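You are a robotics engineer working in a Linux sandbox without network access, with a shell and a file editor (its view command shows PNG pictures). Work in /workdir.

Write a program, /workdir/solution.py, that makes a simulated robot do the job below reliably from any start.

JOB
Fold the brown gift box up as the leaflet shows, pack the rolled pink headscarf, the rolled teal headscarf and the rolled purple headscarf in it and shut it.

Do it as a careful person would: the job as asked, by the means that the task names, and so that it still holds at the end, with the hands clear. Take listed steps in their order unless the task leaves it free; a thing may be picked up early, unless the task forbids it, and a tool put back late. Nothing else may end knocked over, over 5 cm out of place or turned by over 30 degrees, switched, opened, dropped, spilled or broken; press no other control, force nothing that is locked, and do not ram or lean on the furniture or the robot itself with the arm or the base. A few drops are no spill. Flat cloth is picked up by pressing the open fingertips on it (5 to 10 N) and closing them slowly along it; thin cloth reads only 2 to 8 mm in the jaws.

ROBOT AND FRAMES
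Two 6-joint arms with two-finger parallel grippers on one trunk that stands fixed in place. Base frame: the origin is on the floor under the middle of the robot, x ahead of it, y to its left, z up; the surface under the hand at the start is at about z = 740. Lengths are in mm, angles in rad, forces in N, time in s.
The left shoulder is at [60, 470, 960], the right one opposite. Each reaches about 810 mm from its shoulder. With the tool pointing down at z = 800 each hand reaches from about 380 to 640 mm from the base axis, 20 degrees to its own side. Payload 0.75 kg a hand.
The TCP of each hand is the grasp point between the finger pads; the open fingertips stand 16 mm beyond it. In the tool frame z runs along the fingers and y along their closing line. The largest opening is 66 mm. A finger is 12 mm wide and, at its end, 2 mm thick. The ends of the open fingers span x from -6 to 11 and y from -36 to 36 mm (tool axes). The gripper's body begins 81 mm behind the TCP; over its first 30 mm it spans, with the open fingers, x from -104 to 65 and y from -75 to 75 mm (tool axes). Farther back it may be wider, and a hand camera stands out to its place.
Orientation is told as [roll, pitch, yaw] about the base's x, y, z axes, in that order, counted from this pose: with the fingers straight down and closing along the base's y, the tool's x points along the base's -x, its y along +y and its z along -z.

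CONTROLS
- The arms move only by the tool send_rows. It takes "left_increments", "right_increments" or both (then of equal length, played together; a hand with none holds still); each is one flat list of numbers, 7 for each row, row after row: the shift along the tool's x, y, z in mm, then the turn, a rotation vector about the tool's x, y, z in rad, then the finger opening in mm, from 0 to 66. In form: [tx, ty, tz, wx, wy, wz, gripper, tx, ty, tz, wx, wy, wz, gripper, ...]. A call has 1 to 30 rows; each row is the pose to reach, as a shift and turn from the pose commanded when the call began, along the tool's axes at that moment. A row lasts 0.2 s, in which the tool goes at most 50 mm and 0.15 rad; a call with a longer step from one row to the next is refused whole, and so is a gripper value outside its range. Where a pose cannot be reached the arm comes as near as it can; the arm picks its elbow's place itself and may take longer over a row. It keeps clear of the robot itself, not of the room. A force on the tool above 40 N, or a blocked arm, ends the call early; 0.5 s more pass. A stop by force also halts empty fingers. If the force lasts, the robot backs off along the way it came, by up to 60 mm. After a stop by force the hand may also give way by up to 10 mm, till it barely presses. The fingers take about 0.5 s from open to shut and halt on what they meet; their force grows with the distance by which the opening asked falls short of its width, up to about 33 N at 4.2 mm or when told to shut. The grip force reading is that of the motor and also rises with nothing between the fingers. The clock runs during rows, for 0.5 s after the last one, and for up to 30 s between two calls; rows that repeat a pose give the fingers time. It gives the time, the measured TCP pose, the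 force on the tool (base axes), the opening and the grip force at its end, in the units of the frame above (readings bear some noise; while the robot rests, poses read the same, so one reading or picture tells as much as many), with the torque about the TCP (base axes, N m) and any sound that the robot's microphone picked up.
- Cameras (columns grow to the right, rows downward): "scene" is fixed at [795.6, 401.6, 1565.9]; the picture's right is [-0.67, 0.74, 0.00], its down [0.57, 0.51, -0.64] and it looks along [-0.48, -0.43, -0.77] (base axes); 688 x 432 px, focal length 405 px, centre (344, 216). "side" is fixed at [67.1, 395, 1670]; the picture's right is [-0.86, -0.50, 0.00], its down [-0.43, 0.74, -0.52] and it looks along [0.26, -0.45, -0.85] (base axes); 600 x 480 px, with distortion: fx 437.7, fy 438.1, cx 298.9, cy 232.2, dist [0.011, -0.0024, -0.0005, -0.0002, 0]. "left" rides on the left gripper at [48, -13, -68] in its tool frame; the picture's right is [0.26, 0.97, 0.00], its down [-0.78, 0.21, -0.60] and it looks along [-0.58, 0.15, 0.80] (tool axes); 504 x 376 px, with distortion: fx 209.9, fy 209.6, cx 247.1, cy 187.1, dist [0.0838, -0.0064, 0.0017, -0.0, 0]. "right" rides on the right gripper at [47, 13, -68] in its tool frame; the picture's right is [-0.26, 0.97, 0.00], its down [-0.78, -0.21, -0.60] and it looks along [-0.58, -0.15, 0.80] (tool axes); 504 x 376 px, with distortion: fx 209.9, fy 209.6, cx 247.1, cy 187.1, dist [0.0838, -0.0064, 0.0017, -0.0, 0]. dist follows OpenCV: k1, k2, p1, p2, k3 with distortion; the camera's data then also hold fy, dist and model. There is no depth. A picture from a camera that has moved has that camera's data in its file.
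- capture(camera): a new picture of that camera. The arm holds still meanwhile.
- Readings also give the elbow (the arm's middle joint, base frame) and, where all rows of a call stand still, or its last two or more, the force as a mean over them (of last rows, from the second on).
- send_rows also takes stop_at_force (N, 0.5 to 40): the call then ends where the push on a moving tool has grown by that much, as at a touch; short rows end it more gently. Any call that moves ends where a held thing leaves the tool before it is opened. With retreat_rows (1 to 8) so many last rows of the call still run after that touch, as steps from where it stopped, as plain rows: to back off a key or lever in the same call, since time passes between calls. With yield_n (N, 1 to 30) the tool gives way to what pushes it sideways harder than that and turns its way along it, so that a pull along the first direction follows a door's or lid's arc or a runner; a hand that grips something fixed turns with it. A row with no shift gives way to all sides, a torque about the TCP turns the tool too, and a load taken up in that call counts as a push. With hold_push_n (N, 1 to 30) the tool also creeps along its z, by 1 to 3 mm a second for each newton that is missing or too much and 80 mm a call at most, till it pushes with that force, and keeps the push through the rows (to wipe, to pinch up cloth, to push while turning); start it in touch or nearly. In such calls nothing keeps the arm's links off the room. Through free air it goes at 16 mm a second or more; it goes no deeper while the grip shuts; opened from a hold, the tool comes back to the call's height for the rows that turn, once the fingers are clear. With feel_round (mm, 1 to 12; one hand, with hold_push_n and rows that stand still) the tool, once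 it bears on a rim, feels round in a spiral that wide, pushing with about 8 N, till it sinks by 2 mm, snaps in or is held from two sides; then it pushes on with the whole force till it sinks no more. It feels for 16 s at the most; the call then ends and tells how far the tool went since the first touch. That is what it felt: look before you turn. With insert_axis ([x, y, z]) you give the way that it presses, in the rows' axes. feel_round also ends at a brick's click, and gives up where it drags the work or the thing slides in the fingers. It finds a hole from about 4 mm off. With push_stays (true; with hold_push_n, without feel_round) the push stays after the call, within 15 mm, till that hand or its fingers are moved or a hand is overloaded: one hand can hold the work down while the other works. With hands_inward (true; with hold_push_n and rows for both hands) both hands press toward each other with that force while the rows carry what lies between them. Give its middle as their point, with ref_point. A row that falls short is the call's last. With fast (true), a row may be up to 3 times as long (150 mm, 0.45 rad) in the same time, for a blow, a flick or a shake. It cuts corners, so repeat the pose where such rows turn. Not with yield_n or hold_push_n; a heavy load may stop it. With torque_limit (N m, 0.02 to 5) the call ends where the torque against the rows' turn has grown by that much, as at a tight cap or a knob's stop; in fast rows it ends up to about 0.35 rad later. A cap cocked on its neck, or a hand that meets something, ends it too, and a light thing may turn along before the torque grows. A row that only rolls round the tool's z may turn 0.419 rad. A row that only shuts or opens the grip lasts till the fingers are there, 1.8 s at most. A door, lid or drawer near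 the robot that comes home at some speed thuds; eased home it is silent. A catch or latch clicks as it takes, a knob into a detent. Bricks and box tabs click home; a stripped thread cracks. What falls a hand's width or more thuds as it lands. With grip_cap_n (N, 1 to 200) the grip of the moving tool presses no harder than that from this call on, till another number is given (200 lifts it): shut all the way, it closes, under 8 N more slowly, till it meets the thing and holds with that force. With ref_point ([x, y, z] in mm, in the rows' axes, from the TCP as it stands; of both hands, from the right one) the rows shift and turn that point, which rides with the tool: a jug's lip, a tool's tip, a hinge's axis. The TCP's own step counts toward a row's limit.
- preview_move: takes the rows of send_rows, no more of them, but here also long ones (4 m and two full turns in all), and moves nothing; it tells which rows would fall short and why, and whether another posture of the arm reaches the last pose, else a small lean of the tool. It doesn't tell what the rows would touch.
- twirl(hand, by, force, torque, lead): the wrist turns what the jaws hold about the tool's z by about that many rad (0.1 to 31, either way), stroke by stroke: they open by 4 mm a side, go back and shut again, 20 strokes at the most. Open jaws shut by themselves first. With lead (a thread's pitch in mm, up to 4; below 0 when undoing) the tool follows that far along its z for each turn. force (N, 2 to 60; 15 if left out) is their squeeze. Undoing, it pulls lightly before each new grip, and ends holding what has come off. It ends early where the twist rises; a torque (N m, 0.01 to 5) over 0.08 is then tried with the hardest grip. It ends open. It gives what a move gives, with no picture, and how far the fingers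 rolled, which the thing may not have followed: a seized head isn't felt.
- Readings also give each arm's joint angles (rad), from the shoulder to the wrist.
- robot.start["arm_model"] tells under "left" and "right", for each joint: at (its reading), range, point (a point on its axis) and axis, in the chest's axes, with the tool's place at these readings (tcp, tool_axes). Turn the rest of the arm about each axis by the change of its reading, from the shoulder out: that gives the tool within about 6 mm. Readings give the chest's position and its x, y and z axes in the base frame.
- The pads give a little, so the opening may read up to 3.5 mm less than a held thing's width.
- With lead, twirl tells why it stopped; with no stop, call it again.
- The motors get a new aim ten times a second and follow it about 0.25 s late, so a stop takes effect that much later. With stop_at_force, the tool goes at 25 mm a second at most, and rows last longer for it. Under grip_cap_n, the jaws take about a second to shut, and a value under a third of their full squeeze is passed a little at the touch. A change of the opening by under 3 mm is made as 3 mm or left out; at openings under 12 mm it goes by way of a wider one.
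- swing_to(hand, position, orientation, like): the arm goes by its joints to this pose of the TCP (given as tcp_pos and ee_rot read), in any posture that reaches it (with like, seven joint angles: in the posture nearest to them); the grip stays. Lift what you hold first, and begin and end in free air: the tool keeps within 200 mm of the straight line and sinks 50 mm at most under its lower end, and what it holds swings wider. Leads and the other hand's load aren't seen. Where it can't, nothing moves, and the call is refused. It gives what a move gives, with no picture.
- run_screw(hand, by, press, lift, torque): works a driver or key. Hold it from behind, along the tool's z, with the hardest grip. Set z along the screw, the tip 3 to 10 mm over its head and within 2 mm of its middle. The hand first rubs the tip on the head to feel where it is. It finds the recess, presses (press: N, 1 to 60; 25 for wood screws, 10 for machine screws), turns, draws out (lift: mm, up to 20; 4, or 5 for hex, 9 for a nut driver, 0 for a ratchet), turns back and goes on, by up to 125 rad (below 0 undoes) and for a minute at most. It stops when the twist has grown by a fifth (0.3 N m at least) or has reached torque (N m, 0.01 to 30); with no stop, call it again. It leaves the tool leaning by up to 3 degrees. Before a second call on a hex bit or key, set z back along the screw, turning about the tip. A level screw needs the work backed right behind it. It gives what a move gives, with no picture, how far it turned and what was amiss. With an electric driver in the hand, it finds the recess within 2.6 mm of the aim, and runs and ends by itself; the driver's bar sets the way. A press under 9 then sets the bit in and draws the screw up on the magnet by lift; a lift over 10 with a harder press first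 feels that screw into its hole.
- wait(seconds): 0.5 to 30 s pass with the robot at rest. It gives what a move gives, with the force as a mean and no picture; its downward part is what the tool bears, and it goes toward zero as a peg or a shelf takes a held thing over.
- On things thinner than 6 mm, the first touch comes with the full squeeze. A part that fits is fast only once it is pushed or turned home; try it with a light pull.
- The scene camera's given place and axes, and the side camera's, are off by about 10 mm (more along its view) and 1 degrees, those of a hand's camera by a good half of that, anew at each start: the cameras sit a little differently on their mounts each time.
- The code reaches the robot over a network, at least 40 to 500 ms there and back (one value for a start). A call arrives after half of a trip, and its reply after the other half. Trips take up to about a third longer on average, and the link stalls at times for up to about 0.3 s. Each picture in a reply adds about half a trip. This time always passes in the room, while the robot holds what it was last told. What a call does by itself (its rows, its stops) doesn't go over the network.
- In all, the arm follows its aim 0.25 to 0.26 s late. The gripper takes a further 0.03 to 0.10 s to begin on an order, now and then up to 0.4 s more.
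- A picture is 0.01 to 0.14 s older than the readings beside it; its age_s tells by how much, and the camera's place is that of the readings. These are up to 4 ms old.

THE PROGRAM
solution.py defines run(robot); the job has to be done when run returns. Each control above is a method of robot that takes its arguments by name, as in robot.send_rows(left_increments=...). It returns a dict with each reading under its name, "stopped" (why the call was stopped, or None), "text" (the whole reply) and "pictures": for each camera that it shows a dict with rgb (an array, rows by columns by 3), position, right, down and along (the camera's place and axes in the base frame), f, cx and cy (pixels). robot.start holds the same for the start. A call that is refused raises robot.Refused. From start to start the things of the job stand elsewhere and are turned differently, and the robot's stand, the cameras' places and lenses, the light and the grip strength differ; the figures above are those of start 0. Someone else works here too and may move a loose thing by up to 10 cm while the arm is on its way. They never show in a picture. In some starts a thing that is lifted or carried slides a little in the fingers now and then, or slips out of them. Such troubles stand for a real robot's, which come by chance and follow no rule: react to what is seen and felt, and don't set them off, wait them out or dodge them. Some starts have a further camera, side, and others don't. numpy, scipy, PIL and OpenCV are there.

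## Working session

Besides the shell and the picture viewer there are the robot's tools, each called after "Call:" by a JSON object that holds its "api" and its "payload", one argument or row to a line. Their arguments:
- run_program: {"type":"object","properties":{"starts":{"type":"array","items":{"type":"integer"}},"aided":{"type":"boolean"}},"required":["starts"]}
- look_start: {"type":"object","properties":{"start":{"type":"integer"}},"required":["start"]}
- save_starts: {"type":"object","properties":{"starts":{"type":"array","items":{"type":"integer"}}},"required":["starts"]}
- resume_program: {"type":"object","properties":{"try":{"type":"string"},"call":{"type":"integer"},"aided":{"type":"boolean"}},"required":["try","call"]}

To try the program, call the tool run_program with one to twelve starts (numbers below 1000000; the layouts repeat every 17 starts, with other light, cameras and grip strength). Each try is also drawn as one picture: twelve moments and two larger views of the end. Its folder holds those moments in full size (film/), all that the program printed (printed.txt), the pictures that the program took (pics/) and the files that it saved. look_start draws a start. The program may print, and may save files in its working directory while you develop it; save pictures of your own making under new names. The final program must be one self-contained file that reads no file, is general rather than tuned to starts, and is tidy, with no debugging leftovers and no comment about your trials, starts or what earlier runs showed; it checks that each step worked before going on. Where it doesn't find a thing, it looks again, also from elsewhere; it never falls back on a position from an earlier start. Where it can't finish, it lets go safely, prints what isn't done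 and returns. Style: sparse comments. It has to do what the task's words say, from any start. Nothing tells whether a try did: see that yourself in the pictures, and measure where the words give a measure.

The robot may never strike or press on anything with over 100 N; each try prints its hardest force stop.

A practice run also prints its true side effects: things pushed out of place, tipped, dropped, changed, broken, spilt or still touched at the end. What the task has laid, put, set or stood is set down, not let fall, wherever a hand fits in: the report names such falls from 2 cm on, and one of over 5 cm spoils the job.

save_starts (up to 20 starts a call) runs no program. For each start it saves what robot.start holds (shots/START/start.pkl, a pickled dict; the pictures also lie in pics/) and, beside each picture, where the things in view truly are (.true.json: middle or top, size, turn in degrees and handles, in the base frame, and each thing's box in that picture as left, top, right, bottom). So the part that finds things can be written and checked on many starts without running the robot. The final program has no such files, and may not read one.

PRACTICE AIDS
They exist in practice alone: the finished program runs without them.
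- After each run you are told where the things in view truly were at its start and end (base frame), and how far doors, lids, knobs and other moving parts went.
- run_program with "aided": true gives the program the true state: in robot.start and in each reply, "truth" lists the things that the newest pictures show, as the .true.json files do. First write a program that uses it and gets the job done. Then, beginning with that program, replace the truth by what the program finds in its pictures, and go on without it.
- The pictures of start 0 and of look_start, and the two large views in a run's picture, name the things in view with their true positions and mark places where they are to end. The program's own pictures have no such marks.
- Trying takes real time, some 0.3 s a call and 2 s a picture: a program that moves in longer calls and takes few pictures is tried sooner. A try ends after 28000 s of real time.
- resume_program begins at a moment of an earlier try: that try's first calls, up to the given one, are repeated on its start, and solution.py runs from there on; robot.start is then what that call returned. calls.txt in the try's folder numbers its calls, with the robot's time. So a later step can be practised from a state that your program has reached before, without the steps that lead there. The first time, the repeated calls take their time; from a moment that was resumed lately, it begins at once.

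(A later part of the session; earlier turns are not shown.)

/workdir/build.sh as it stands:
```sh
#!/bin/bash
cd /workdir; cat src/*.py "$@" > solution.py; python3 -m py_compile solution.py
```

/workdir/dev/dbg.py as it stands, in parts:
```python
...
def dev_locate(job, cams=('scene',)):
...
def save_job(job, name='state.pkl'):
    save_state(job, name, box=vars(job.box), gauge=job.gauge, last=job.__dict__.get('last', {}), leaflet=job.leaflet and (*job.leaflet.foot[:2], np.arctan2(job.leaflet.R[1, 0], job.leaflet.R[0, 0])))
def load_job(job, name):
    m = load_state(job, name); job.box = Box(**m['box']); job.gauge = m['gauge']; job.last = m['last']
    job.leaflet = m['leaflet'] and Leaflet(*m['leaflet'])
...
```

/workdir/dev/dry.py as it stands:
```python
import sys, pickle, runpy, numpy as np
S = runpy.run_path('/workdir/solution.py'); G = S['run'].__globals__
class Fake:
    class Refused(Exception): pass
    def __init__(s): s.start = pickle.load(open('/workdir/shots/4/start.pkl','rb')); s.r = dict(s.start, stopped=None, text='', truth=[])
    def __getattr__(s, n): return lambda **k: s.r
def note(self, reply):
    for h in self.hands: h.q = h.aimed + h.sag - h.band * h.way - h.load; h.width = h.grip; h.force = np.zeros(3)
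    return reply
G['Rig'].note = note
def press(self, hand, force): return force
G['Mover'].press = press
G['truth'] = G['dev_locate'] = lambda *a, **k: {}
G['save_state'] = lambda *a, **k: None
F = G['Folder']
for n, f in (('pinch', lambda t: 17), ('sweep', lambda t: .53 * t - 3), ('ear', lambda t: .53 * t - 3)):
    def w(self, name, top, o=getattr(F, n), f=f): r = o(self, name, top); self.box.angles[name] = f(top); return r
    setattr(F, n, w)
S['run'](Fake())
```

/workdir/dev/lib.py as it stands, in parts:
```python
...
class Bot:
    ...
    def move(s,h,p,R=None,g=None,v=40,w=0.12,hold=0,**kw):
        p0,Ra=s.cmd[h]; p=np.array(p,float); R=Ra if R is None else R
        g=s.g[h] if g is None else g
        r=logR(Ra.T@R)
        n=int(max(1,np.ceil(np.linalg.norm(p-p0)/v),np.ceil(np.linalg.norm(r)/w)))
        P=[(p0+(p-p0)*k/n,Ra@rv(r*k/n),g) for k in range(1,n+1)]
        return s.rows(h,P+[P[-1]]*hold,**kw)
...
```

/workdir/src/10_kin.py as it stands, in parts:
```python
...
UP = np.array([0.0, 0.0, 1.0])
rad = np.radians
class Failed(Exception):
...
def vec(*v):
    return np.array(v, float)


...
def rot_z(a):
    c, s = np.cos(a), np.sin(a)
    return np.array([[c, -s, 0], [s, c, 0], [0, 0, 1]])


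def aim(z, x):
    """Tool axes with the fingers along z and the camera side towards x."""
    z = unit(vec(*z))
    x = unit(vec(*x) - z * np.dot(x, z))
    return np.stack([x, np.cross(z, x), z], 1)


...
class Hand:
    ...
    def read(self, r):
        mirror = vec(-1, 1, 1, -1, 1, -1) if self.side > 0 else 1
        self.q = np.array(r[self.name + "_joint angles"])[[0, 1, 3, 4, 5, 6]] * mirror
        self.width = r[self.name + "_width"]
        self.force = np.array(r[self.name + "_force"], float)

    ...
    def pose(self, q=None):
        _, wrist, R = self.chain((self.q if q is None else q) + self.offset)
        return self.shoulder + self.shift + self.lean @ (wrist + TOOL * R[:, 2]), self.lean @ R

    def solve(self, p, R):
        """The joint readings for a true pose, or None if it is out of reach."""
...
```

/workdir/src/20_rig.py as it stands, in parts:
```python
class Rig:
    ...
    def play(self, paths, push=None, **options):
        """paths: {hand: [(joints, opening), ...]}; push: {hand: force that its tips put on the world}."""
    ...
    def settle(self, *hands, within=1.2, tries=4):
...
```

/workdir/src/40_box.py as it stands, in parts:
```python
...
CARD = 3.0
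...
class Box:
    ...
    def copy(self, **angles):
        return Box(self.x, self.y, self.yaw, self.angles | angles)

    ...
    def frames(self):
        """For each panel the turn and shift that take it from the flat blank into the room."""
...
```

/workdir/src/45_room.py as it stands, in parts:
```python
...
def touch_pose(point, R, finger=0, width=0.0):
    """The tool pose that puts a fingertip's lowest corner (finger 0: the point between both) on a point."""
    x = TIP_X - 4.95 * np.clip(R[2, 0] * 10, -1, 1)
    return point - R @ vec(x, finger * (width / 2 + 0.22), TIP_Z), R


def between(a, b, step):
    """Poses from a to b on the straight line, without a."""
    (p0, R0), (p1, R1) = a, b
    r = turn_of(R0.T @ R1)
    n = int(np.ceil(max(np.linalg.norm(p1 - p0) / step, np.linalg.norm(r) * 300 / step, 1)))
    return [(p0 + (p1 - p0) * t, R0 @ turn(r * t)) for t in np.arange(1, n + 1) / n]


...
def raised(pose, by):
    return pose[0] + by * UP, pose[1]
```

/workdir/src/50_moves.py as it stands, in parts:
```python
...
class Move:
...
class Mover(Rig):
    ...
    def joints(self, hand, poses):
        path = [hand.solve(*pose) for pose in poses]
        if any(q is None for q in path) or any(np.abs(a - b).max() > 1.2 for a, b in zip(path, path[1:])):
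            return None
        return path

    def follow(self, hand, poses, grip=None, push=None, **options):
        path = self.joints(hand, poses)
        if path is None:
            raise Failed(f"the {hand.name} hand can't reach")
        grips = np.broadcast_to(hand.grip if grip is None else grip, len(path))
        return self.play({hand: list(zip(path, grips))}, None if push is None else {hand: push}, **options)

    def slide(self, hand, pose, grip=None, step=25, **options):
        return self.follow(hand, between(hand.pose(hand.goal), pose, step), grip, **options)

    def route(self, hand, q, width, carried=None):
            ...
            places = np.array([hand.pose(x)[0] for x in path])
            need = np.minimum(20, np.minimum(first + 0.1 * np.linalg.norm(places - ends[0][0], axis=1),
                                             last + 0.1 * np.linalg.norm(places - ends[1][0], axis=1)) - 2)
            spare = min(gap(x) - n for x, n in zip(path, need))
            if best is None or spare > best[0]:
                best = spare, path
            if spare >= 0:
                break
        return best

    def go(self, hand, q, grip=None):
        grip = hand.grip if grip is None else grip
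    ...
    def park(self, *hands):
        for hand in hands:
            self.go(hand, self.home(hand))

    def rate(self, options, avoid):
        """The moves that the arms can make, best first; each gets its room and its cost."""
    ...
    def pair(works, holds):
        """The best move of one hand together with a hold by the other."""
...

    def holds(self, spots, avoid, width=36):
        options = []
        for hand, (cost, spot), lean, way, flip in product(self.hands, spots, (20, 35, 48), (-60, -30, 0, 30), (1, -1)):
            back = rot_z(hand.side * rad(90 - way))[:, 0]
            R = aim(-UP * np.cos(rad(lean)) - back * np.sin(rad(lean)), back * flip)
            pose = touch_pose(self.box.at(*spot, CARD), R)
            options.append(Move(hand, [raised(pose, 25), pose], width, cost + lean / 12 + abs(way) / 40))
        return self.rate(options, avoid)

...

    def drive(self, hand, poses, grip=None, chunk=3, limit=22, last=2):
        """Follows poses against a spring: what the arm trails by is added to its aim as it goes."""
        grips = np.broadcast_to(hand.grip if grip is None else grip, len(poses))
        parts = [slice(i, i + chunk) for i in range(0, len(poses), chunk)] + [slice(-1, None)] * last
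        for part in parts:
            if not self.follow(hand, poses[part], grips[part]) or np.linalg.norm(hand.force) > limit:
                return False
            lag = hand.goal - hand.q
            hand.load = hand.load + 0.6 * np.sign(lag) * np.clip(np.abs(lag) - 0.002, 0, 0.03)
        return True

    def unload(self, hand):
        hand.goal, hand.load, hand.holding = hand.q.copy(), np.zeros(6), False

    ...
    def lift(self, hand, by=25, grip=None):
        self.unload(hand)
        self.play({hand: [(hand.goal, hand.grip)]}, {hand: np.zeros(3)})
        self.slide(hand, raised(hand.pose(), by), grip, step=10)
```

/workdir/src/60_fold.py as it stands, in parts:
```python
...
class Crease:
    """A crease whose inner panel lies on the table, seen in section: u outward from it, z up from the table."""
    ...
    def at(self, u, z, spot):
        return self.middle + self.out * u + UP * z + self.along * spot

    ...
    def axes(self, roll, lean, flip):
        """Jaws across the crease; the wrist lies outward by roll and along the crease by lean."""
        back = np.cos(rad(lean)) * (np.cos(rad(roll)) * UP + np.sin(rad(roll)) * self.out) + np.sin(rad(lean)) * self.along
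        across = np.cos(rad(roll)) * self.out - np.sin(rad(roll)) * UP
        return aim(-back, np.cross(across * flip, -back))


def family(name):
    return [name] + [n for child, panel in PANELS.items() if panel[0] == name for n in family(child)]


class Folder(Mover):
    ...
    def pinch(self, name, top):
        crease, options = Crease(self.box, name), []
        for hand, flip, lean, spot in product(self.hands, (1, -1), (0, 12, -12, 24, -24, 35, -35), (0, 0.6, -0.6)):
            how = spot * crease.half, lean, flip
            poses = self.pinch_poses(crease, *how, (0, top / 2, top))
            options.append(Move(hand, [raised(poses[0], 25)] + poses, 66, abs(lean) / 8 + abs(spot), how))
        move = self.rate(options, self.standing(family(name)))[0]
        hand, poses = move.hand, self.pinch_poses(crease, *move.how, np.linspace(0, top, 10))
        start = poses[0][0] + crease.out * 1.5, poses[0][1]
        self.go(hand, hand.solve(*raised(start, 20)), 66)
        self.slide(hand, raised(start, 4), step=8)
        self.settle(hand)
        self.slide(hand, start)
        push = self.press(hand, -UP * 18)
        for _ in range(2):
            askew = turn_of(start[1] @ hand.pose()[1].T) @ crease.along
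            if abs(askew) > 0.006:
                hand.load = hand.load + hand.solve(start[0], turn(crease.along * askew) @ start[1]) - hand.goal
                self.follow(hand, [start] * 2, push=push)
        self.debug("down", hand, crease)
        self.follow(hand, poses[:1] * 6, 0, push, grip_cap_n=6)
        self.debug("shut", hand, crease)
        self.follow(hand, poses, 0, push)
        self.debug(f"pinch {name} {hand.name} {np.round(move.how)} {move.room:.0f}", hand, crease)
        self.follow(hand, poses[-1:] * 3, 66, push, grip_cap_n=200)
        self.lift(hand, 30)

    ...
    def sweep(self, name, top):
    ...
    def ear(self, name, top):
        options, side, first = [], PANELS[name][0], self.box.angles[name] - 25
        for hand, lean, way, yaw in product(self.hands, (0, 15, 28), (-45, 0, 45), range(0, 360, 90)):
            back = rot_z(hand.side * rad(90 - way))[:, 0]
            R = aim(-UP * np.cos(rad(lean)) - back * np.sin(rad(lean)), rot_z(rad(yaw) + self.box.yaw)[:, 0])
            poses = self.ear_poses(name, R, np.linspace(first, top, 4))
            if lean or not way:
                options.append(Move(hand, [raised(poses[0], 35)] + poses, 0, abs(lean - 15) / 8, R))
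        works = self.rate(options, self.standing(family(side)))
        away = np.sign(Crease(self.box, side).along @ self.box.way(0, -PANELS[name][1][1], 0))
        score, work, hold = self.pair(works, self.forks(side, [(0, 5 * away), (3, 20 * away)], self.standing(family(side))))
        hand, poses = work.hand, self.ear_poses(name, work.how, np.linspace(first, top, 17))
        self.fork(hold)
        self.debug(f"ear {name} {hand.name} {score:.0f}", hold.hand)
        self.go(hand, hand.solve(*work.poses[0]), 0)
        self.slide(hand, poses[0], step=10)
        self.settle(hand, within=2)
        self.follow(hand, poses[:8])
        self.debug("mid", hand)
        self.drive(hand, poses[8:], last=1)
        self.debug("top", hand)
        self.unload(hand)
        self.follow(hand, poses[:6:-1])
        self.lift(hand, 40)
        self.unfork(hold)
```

```bash
cd /workdir
python3 - <<'EOF'
s=open('/workdir/src/50_moves.py').read()
a=s.index("    def holds(");b=s.index("    def drive(")
s=s[:a]+'''    def holds(self, spots, avoid, hands=None, later=()):
        """Ways to press both tips on flat card, now and as the box lies later."""
        options, box = [], self.box
        for hand, (cost, spot), lean, way, flip in product(hands or self.hands, spots, (20, 35, 48), (-60, -30, 0, 30), (1, -1)):
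            back = rot_z(hand.side * rad(90 - way))[:, 0]
            R = aim(-UP * np.cos(rad(lean)) - back * np.sin(rad(lean)), back * flip)
            poses = [touch_pose(b.at(*spot, CARD), rot_z(b.yaw - box.yaw) @ R) for b in (box, *later)]
            options.append(Move(hand, [raised(poses[0], 25)] + poses, 36, cost + lean / 12 + abs(way) / 40, (spot, R)))
        return self.rate(options, avoid)

    def hold(self, move, force):
        hand = move.hand
        self.go(hand, hand.solve(*move.poses[0]), move.width)
        self.slide(hand, raised(move.poses[1], 1), step=8)
        hand.holding = True
        return self.press(hand, -UP * force)

    def drag(self, target, avoid):
        """Slides the box over the table under both hands."""
        box = self.box
        shift, swing = vec(target.x - box.x, target.y - box.y), target.yaw - box.yaw
        along = lambda t: Box(box.x + shift[0] * t, box.y + shift[1] * t, box.yaw + swing * t, box.angles)
        later = along(0.5), target
        right = self.holds([(abs(x) / 20, (x, y)) for x in (-35, 0, 35) for y in (-25, 10)], avoid, [self.right], later)
        left = self.holds([(abs(x) / 20, (x, y)) for x in (-35, 0, 35) for y in (160, 195)], avoid, [self.left], later)
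        _, *moves = self.pair(right, left)
        push = {m.hand: self.hold(m, 9) for m in moves}
        steps = [along(t) for t in np.linspace(0, 1, int(max(np.linalg.norm(shift), 250 * abs(swing)) / 7) + 3)]
        paths = {}
        for m in moves:
            spot, R = m.how
            poses = [touch_pose(b.at(*spot, CARD), rot_z(b.yaw - box.yaw) @ R) for b in steps]
            paths[m.hand] = [(q, m.width) for q in self.joints(m.hand, poses)]
        for i in range(0, len(steps) + 12, 6):
            self.play({h: path[i:i + 6] or path[-1:] for h, path in paths.items()}, push)
            for h in paths:
                lag = h.pose(h.goal)[0] - h.pose()[0]
                push[h] = push[h] + vec(*np.clip(0.25 * lag[:2], -2, 2), 0.5 * (h.force[2] - 9))
        for m in moves:
            self.unload(m.hand)
        for m in moves:
            self.lift(m.hand)
        self.box = target

'''+s[b:]
s=s.replace('''        return best

    def holds''','''        if not best[1]:
            raise Failed("no room for both hands")
        return best

    def holds''')
open('/workdir/src/50_moves.py','w').write(s)
s=open('/workdir/src/60_fold.py').read()
s=s.replace('''        self.debug("down", hand, crease)
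''','').replace('''        self.follow(hand, poses, 0, push)
''','''        for part in np.array_split(np.arange(1, len(poses)), 3):
            self.follow(hand, [poses[i] for i in part], 0, push)
            push = push + 0.5 * (hand.force - 18 * UP)
''')
s=s.replace('''        self.debug("mid", hand)
''','')
s+='''
    def roll_poses(self, spot, lean, flip, count):
        """The inner finger takes the inner wall up and over; then the jaws fold it against the front wall."""
        crease, angles = Crease(self.box, "front"), self.box.angles
        rest = vec(angles["front"], angles["top"] + angles["inner"])

        def face(front, rolled, r):
            F, t = self.box.copy(front=front, top=rolled / 2, inner=rolled / 2).frames()["inner"]
            point = F @ vec(0, -126.3 - r, 0) + t - crease.middle
            return vec(point @ crease.out, point[2])

        edge = face(*rest, 45.7)
        under = np.clip(edge[1] - 3, 2, 10) * vec(0.4, 1) if rest.sum() < 60 else edge - face(*rest, 33) - (4, 0)
        keys = [(*edge - under + (24, 30), 40, 0), (*edge - under + (10, 0), 40, 0)]
        plan = np.array([(0, 15, 40, 0), (20, 28, 40, 0), (45, 45, 32, 0), (62, 58, 20, 20), (78, 72, 8, 56),
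                         (93, 90, 0, 56), (92, 115, 0, 50), (90, 135, 0, 34), (90, 160, 0, 20), (90, 180, 0, 10)], float)
        for total in np.linspace(rest.sum(), 270, count):
            front, rolled, roll, width = (np.interp(total, plan[:, :2].sum(1), column) for column in plan.T)
            front, rolled = vec(front, rolled) + np.clip(1 - (total - rest.sum()) / 40, 0, 1) * (rest[0] - np.interp(
                rest.sum(), plan[:, :2].sum(1), plan[:, 0])) * vec(1, -1)
            t = np.clip((total - 45) / 40, 0, 1)
            tip = (1 - t) * (face(front, rolled, 45.7) - under - (4, 0)) + t * face(front, rolled, 33)
            keys.append((*tip, roll, width))
        poses = [touch_pose(crease.at(u, z, spot), crease.axes(roll, lean, flip), -flip, w) for u, z, roll, w in keys]
        return poses, vec(*[k[3] for k in keys])

    def roll(self):
        options = []
        for flip, lean, spot in product((1, -1), (0, 12, -12), (0, 20, -20)):
            poses, widths = self.roll_poses(spot, lean, flip, 6)
            options.append(Move(self.right, poses, widths, abs(lean) / 6 + abs(spot) / 10, (spot, lean, flip)))
        standing = self.standing(family("front"))
        holds = self.holds([((45 - y) / 15, (0, y)) for y in (25, 45)], standing, [self.left])
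        score, work, hold = self.pair(self.rate(options, standing), holds)
        hand, (poses, widths), crease = work.hand, self.roll_poses(*work.how, 36), Crease(self.box, "front")
        self.hold(hold, 22)
        self.go(hand, hand.solve(*poses[0]), 0)
        self.slide(hand, poses[1], step=8)
        self.settle(hand, within=1.5)
        self.follow(hand, between(poses[1], poses[2], 5) + poses[3:10])
        self.debug(f"roll {np.round(work.how)} {score:.0f}", hand, crease)
        for i in range(10, 38, 4):
            self.drive(hand, poses[i:i + 4], widths[i:i + 4], chunk=4, last=0)
            self.debug(i + 4, hand, crease, ("scene", "left"))
        self.follow(hand, poses[-1:] * 6, 0, grip_cap_n=20)
        self.debug("squeezed " + self.heard, hand, crease, ("scene", "left"))
        self.unload(hand)
        self.follow(hand, [hand.pose()] * 3, 30, grip_cap_n=200)
        self.lift(hand, 60)
        self.lift(hold.hand, 25)
'''
open('/workdir/src/60_fold.py','w').write(s)
EOF
cat > dev/exp.py <<'EOF'
C = ('scene', 'right', 'left')
def flat(job, name, top):
    for _ in range(3):
        dev_locate(job, C)
        if job.box.angles[name] > 8: break
        job.pinch(name, 38)
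    job.sweep(name, top)
def shift(job, x, y, yaw):
    dev_locate(job, C); job.drag(Box(x, y, rad(yaw), job.box.angles), job.standing()); dev_locate(job); print('dragged', job.box.x, job.box.y, np.degrees(job.box.yaw))
def run(robot):
    job = Folder(robot); load_job(job, '/workdir/runs/017_start4/cal.pkl')
    shift(job, 335, -30, 10); flat(job, 'side+', 146)
    shift(job, 378, -30, 0); flat(job, 'side-', 146)
    for name in ('front ear-', 'front ear+', 'back ear-', 'back ear+'):
        dev_locate(job, C); job.ear(name, 162)
    dev_locate(job, C); job.pinch('inner', 55); dev_locate(job, C)
    save_job(job, 'ears.pkl'); print('ears at', robot.wait(seconds=.5)['time'])
    job.roll()
    job.park(job.right, job.left); dev_locate(job); job.debug('end'); save_job(job)
EOF
sed -i 's/^        self.debug("shut", hand, crease)$//' src/60_fold.py; sed -i '/grip_cap_n=6)$/{n;d}' src/60_fold.py
./build.sh dev/dbg.py dev/exp.py; time python3 dev/dry.py 2>&1 | tail -40 | grep -v "^top\|^mid\|^down\|^shut"
```

```text
dragged 335 -30 10.0
pinch side+ left [-41. -12.   1.] 22 tips [-10.5 -61.5 -10.1 -61.3] w0.0 F[0. 0. 0.] None None  {}
sweep side+ left [-41. -28.  -1.  20.] 18 tips [-46.1  50.2  17.9  32.4] w66.0 F[0. 0. 0.] None None  {}
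dragged 378 -30 0.0
pinch side- right [0. 0. 1.] 15 tips [ 23.3 -37.5  23.7 -37.3] w0.0 F[0. 0. 0.] None None  {}
sweep side- right [-41. -15.   1.   0.] -1 tips [-46.5  32.4  19.9  32.4] w66.0 F[0. 0. 0.] None None  {}
ear front ear- right 11 w7.0 F[0. 0. 0.] None None  {}
ear front ear+ right 7 w7.0 F[0. 0. 0.] None None  {}
ear back ear- left 10 w7.0 F[0. 0. 0.] None None  {}
ear back ear+ left 11 w7.0 F[0. 0. 0.] None None  {}
pinch inner right [ 0.  0. -1.] 15 tips [ 19.  -25.8  19.3 -25.5] w0.0 F[0. 0. 0.] None None  {}
ears at 0.0
roll [ 0  0 -1] 12 tips [57.8 62.6 58.2 62.3] w0.0 F[0. 0. 0.] None None  {}
Traceback (most recent call last):
  File "/workdir/dev/dry.py", line 19, in <module>
    S['run'](Fake())
    ~~~~~~~~^^^^^^^^
  File "/workdir/solution.py", line 1108, in run
    job.roll()
    ~~~~~~~~^^
  File "/workdir/solution.py", line 992, in roll
    self.debug(i + 4, hand, crease, ("scene", "left"))
    ~~~~~~~~~~^^^^^^^^^^^^^^^^^^^^^^^^^^^^^^^^^^^^^^^^
  File "/workdir/solution.py", line 1073, in _debug
    s += ' tips ' + str(np.array(sorted([((p - t - crease.middle) @ crease.out, (p - t)[2] - TABLE) for t in tips])).ravel())
TypeError: unsupported operand type(s) for +=: 'int' and 'str'
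real	0m11.569s
user	0m9.719s
sys	0m0.326s
```

```bash
cd /workdir && ls -la . src dev && cat build.sh && wc -l src/* dev/*
```

```text
.:
total 108
drwxr-xr-x  9 agent agent  4096 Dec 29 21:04 .
drwxr-xr-x 22 root  root   4096 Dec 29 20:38 ..
drwxr-xr-x  2 agent agent  4096 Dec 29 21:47 __pycache__
-rwxr-xr-x  1 agent agent    92 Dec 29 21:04 build.sh
drwxr-xr-x  2 agent agent  4096 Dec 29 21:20 dev
drwxr-xr-x  2 agent agent  4096 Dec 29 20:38 pics
drwxr-xr-x 22 agent agent  4096 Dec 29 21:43 runs
drwxr-xr-x 19 agent agent  4096 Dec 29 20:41 shots
-rw-r--r--  1 agent agent 53899 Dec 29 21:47 solution.py
drwxr-xr-x  2 agent agent  4096 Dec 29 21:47 src
drwxr-xr-x  3 agent agent  4096 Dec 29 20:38 start0
-rw-r--r--  1 agent agent  1136 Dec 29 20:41 tab.py

dev:
total 168
drwxr-xr-x 2 agent agent   4096 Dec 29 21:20 .
drwxr-xr-x 9 agent agent   4096 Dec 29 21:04 ..
-rw-r--r-- 1 agent agent   1550 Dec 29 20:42 base0.py
-rw-r--r-- 1 agent agent   2671 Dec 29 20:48 base1.py
-rw-r--r-- 1 agent agent 102554 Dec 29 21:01 calib.pkl
-rw-r--r-- 1 agent agent   3494 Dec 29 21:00 cam.py
-rw-r--r-- 1 agent agent   5532 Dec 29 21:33 dbg.py
-rw-r--r-- 1 agent agent    949 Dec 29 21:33 dry.py
-rw-r--r-- 1 agent agent   2225 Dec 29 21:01 errfit.py
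-rw-r--r-- 1 agent agent    961 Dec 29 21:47 exp.py
-rw-r--r-- 1 agent agent   4133 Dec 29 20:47 fing.py
-rw-r--r-- 1 agent agent   1080 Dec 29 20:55 kin.py
-rw-r--r-- 1 agent agent   7245 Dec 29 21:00 lib.py
-rw-r--r-- 1 agent agent    542 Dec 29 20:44 mont.py

src:
total 72
drwxr-xr-x 2 agent agent  4096 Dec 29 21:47 .
drwxr-xr-x 9 agent agent  4096 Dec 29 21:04 ..
-rw-r--r-- 1 agent agent  4456 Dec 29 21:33 10_kin.py
-rw-r--r-- 1 agent agent  4081 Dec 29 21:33 20_rig.py
-rw-r--r-- 1 agent agent  4575 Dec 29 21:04 30_view.py
-rw-r--r-- 1 agent agent  7419 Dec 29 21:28 40_box.py
-rw-r--r-- 1 agent agent  4573 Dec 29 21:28 45_room.py
-rw-r--r-- 1 agent agent  9526 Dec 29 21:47 50_moves.py
-rw-r--r-- 1 agent agent 12776 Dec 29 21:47 60_fold.py
#!/bin/bash
cd /workdir; cat src/*.py "$@" > solution.py; python3 -m py_compile solution.py
   127 src/10_kin.py
    97 src/20_rig.py
    94 src/30_view.py
   155 src/40_box.py
   105 src/45_room.py
   195 src/50_moves.py
   225 src/60_fold.py
    30 dev/base0.py
    49 dev/base1.py
   240 dev/calib.pkl
    67 dev/cam.py
    92 dev/dbg.py
    19 dev/dry.py
    36 dev/errfit.py
    19 dev/exp.py
    69 dev/fing.py
    21 dev/kin.py
   137 dev/lib.py
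    12 dev/mont.py
  1789 total
```

```bash
cd /workdir && cat src/10_kin.py src/20_rig.py src/30_view.py
```

```text
"""Folds a mailer box from its flat blank, packs three rolled scarves in it and shuts it."""
from itertools import product

import cv2
import numpy as np
from scipy.ndimage import map_coordinates
from scipy.optimize import least_squares
from scipy.spatial.transform import Rotation

TABLE = 740.0
UP = np.array([0.0, 0.0, 1.0])
rad = np.radians


class Failed(Exception):
    pass


# ---------------------------------------------------------------- geometry

def vec(*v):
    return np.array(v, float)


def unit(v):
    return v / (np.linalg.norm(v, axis=-1, keepdims=True) + 1e-12)


def turn(v):
    return cv2.Rodrigues(np.asarray(v, float))[0]


def turn_of(R):
    return Rotation.from_matrix(R).as_rotvec()


def rot_y(a):
    c, s = np.cos(a), np.sin(a)
    return np.array([[c, 0, s], [0, 1, 0], [-s, 0, c]])


def rot_z(a):
    c, s = np.cos(a), np.sin(a)
    return np.array([[c, -s, 0], [s, c, 0], [0, 0, 1]])


def aim(z, x):
    """Tool axes with the fingers along z and the camera side towards x."""
    z = unit(vec(*z))
    x = unit(vec(*x) - z * np.dot(x, z))
    return np.stack([x, np.cross(z, x), z], 1)


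def wrap(a, period=2 * np.pi):
    return (a + period / 2) % period - period / 2


# ---------------------------------------------------------------- arms

UPPER, FORE, TOOL, CRANK = 305.94, 300.0, 199.7, 0.1974
Q_LOW = vec(-2.9, -1.7, 0.33, -2.9, 0.25, -2.95)
Q_HIGH = vec(2.9, 1.17, 3.0, 2.9, 2.12, 2.95)
STIFF = vec(70, 190, 190, 60, 110, 20)
BAND = vec(7, 12, 7, 4, 4, 7) / 1000
TIP_X, TIP_Z = 2.6, 16.0


class Hand:
    """One arm. Its joints read off by `offset`, and trail their aim by `sag` and friction."""

    def __init__(self, name, reading):
        self.name = name
        self.side = 1 if name == "left" else -1
        self.shoulder = vec(60, 470 * self.side, 960)
        self.offset, self.shift, self.lean = np.zeros(6), np.zeros(3), np.eye(3)
        self.eye = vec(47.65, -12.75 * self.side, -68.4)
        self.eye_axes = np.array([[0.2558 * self.side, 0.9667, 0], [-0.7757, 0.2053 * self.side, -0.5967],
                                  [-0.5769, 0.1526 * self.side, 0.8024]]).T
        self.sag, self.band, self.way, self.load = np.zeros(6), BAND.copy(), np.zeros(6), np.zeros(6)
        self.read(reading)
        self.aimed = self.q.copy()
        self.goal = self.q.copy()
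        self.grip, self.holding = float(np.clip(self.width, 0, 66)), False

    def read(self, r):
        mirror = vec(-1, 1, 1, -1, 1, -1) if self.side > 0 else 1
        self.q = np.array(r[self.name + "_joint angles"])[[0, 1, 3, 4, 5, 6]] * mirror
        self.width = r[self.name + "_width"]
        self.force = np.array(r[self.name + "_force"], float)

    def chain(self, q):
        base = rot_z(q[0])
        fore = base @ rot_y(q[1] + q[2])
        R = fore @ rot_z(q[3]) @ rot_y(q[4]) @ rot_z(q[5])
        elbow = UPPER * (base @ rot_y(q[1] + CRANK))[:, 2]
        return elbow, elbow + FORE * fore[:, 2], R

    def nominal(self, q):
        _, wrist, R = self.chain(q)
        return self.shoulder + wrist + TOOL * R[:, 2], R

    def pose(self, q=None):
        _, wrist, R = self.chain((self.q if q is None else q) + self.offset)
        return self.shoulder + self.shift + self.lean @ (wrist + TOOL * R[:, 2]), self.lean @ R

    def solve(self, p, R):
        """The joint readings for a true pose, or None if it is out of reach."""
        w = self.lean.T @ (p - TOOL * R[:, 2] - self.shoulder - self.shift)
        d = np.linalg.norm(w)
        if not 100 < d < UPPER + FORE - 0.1:
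            return None
        swing, dip = np.arctan2(w[1], w[0]), np.arctan2(np.hypot(w[0], w[1]), w[2])
        upper = dip - np.arccos((UPPER ** 2 + d * d - FORE ** 2) / (2 * UPPER * d))
        fore = dip + np.arccos((FORE ** 2 + d * d - UPPER ** 2) / (2 * FORE * d))
        M = (self.lean @ rot_z(swing) @ rot_y(fore)).T @ R
        q = vec(swing, upper - CRANK, fore - upper + CRANK, np.arctan2(M[1, 2], M[0, 2]),
                np.arccos(np.clip(M[2, 2], -1, 1)), np.arctan2(M[2, 1], -M[2, 0])) - self.offset
        return q if np.all((q > Q_LOW) & (q < Q_HIGH)) else None

    def jacobian(self, q, point=(TIP_X, 0, TIP_Z)):
        at = lambda p, R: p + R @ point
        here = at(*self.nominal(q))
        return np.stack([(at(*self.nominal(q + e)) - here) * 1e4 for e in np.eye(6) * 1e-4], 1)

    def eye_pose(self, q=None):
        p, R = self.pose(q)
        return p + R @ self.eye, R @ self.eye_axes


class Rig:
    """Plays joint paths on the robot, leading each joint by its friction."""

    def __init__(self, robot):
        self.robot = robot
        self.left, self.right = self.hands = [Hand(n, robot.start) for n in ("left", "right")]
        self.heard = ""

    def other(self, hand):
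        return self.right if hand is self.left else self.left

    def note(self, reply):
        for hand in self.hands:
            hand.read(reply)
        self.heard += " ".join(line for line in reply["text"].split("\n") if "click" in line)
        return reply

    @staticmethod
    def lead(hand, path, push):
        aims, here, way = [], hand.q, hand.way
        for i, (q, _) in enumerate(path):
            step = q - here
            moving = np.abs(step) > 0.0015
            way = np.where(moving, np.sign(step), way if i else 0)
            here = np.where(moving, q, here)
            a = q - hand.sag + hand.band * way + hand.load
            if push is not None:
                a = a + hand.jacobian(q).T @ push / 1000 / STIFF
            aims.append(a)
        hand.way = way
        return aims

    def play(self, paths, push=None, **options):
        """paths: {hand: [(joints, opening), ...]}; push: {hand: force that its tips put on the world}."""
        push = push or {}
        count = max(map(len, paths.values()))
        paths = {h: list(p) + [p[-1]] * (count - len(p)) for h, p in paths.items()}
        before = {h: h.q.copy() for h in paths}
        aims = {h: [h.aimed] + self.lead(h, p, push.get(h)) for h, p in paths.items()}
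        rows = {h: [] for h in paths}
        for i in range(count):
            parts = 1
            for h in paths:
                (p0, R0), (p1, R1) = h.nominal(aims[h][i]), h.nominal(aims[h][i + 1])
                size = max(np.linalg.norm(p1 - p0) / 44, np.linalg.norm(turn_of(R0.T @ R1)) / 0.135)
                parts = max(parts, int(np.ceil(size)))
            for h in paths:
                a, b = aims[h][i], aims[h][i + 1]
                rows[h] += [(a + (b - a) * (k + 1) / parts, paths[h][i][1]) for k in range(parts)]
        total = len(next(iter(rows.values())))
        for i in range(0, total, 30):
            args = {}
            for h in paths:
                p0, R0 = h.nominal(h.aimed)
                flat = []
                for a, grip in rows[h][i:i + 30]:
                    p, R = h.nominal(a)
                    flat += [*(R0.T @ (p - p0)), *turn_of(R0.T @ R), np.clip(grip, 0, 66)]
                args[h.name + "_increments"] = [float(x) for x in flat]
                h.aimed, h.grip = a, grip
            reply = self.note(self.robot.send_rows(**args, **options))
            short = [h for h in paths if reply["stopped"] or h.name + " hand out of reach" in reply["text"]]
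            if short:
                self.trouble(reply)
                for h in short:
                    h.aimed, h.goal, h.load = h.q - h.sag, h.q.copy(), np.zeros(6)
                return False
        for h, path in paths.items():
            h.goal = path[-1][0]
            if h not in push and not h.load.any():
                moved = (np.abs(h.q - before[h]) > 0.004) & (h.way != 0)
                h.sag += np.where(moved, 0.4, 0) * np.clip(h.q - h.goal, -0.015, 0.015)
        return True

    def trouble(self, reply):
        pass

    def settle(self, *hands, within=1.2, tries=4):
        for _ in range(tries):
            off = [h for h in hands if self.miss(h) > within]
            if not off:
                return
            for h in off:
                stuck = np.abs(h.q - h.goal) > 0.002
                h.sag += np.where(stuck, 0.5, 0) * np.clip(h.q - h.goal, -0.01, 0.01)
            self.play({h: [(h.goal, h.grip)] for h in off})

    @staticmethod
    def miss(hand):
        (p, R), (g, G) = hand.pose(), hand.pose(hand.goal)
        return max(np.linalg.norm(p + R @ (0, y, TIP_Z) - g - G @ (0, y, TIP_Z)) for y in (-30, 30))

    def picture(self, hand):
        data = self.robot.capture(camera=hand.name)["pictures"][hand.name]
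        return View(data, hand)


# ---------------------------------------------------------------- pictures

def sample(image, uv, order=1):
    return map_coordinates(image, [uv[..., 1], uv[..., 0]], order=order, mode="nearest")


def peak(score, steps):
    """Place and height of the best score along each row, to a fraction of a step."""
    k = score.argmax(1).clip(1, len(steps) - 2)
    a, b, c = (score[np.arange(len(k)), k + d] for d in (-1, 0, 1))
    return steps[k] + (steps[1] - steps[0]) * np.clip(0.5 * (a - c) / np.minimum(a - 2 * b + c, -1e-6), -1, 1), b


class View:
    def __init__(self, data, hand=None):
        self.rgb = np.asarray(data["rgb"])
        self.focal = vec(data["f"], data.get("fy", data["f"]))
        self.centre = vec(data["cx"], data["cy"])
        self.dist = np.array(data.get("dist", np.zeros(5)), float)
        self.hand = hand
        if hand:
            self.q, self.width = hand.q.copy(), hand.width
            self.p, self.R = hand.eye_pose()
        else:
            self.p = np.array(data["position"], float)
            self.R = np.stack([data[k] for k in ("right", "down", "along")], 1).astype(float)
        f = cv2.GaussianBlur(self.rgb.astype(np.float32), (0, 0), 0.8)
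        self.smooth = f
        self.warm, self.light = f[..., 0] - f[..., 2], f.mean(2)
        dark = (f.max(2) < 0.42 * np.percentile(f.max(2), 75)).astype(np.uint8)
        dark = cv2.morphologyEx(dark, cv2.MORPH_OPEN, np.ones((7, 7), np.uint8))
        self.hidden = cv2.dilate(dark, np.ones((9, 9), np.uint8))

    def project(self, points, p=None, R=None):
        c = (points - (self.p if p is None else p)) @ (self.R if R is None else R)
        xy = c[..., :2] / np.maximum(c[..., 2:], 1e-3)
        x, y = xy[..., 0], xy[..., 1]
        k1, k2, p1, p2, k3 = self.dist
        r = np.minimum(x * x + y * y, 4)
        s = 1 + r * (k1 + r * (k2 + r * k3))
        bent = np.stack([x * s + 2 * p1 * x * y + p2 * (r + 2 * x * x), y * s + p1 * (r + 2 * y * y) + 2 * p2 * x * y], -1)
        return self.centre + self.focal * bent

    def inside(self, uv, margin=4):
        h, w = self.light.shape
        return (uv[..., 0] > margin) & (uv[..., 0] < w - 1 - margin) & (uv[..., 1] > margin) & (uv[..., 1] < h - 1 - margin)

    def clear(self, uv):
        return self.inside(uv) & (sample(self.hidden, uv, 0) == 0)


def finger_corners(width, sign, length=32):
    return np.array([(x, sign * (width / 2 + 0.22 + 0.082 * d + t), TIP_Z - d) for d in (0, length)
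                     for x in (-2.3 - 0.32 * d, 7.6 + 0.237 * d) for t in (0, 2.1 + 0.266 * d)])


def finger_edges(view, eye, axes, reach):
    """Points on the fingers' outline (tool frame), where each is seen, and the edge's normal there."""
    points, ahead, middles = [], [], []
    for sign in (-1, 1):
        corners = finger_corners(view.width, sign)
        uv = view.project(corners, eye, axes)
        hull = cv2.convexHull(uv.astype(np.float32), returnPoints=False).ravel()
        for a, b in zip(hull, np.roll(hull, -1)):
            length = np.linalg.norm(uv[a] - uv[b])
            if min(a, b) < 4 and length > 8:
                for t in np.arange(3, length - 2.9, 2 if length < 30 else 4) / length:
                    points.append(corners[a] + (corners[b] - corners[a]) * t)
                    ahead.append(points[-1] + (corners[b] - corners[a]) * 0.01)
                    middles.append(uv.mean(0))
    points = np.array(points)
    uv = view.project(points, eye, axes)
    n = unit(view.project(np.array(ahead), eye, axes) - uv)[:, ::-1] * (1, -1)
    n *= np.sign(((uv - middles) * n).sum(1))[:, None]
    steps = np.arange(-reach, reach + 0.1, 0.5)
    line = uv[:, None] + steps[:, None] * n[:, None]
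    level = np.log(view.light + 15)
    off, rise = peak(sample(level, line + n[:, None]) - sample(level, line - n[:, None]), steps)
    ok = rise > 0.15
    return points[ok], (uv + off[:, None] * n)[ok], n[ok]


def fit_eye(hand, views):
    """Finds the hand camera's true place on the gripper from the fingers' outline."""
    x = np.zeros(6)
    place = lambda x: (hand.eye + x[:3], turn(x[3:]) @ hand.eye_axes)
    for reach in (26, 16, 8, 4, 3):
        seen = [finger_edges(v, *place(x), reach) for v in views]
        error = lambda x: np.concatenate([((v.project(P, *place(x)) - uv) * n).sum(1) / np.sqrt(len(views))
                                          for v, (P, uv, n) in zip(views, seen)] + [x[:3] / 6, x[3:] / 0.012])
        x = least_squares(error, x, loss="cauchy", f_scale=max(reach / 8, 0.5), x_scale="jac").x
    hand.eye, hand.eye_axes = place(x)
```

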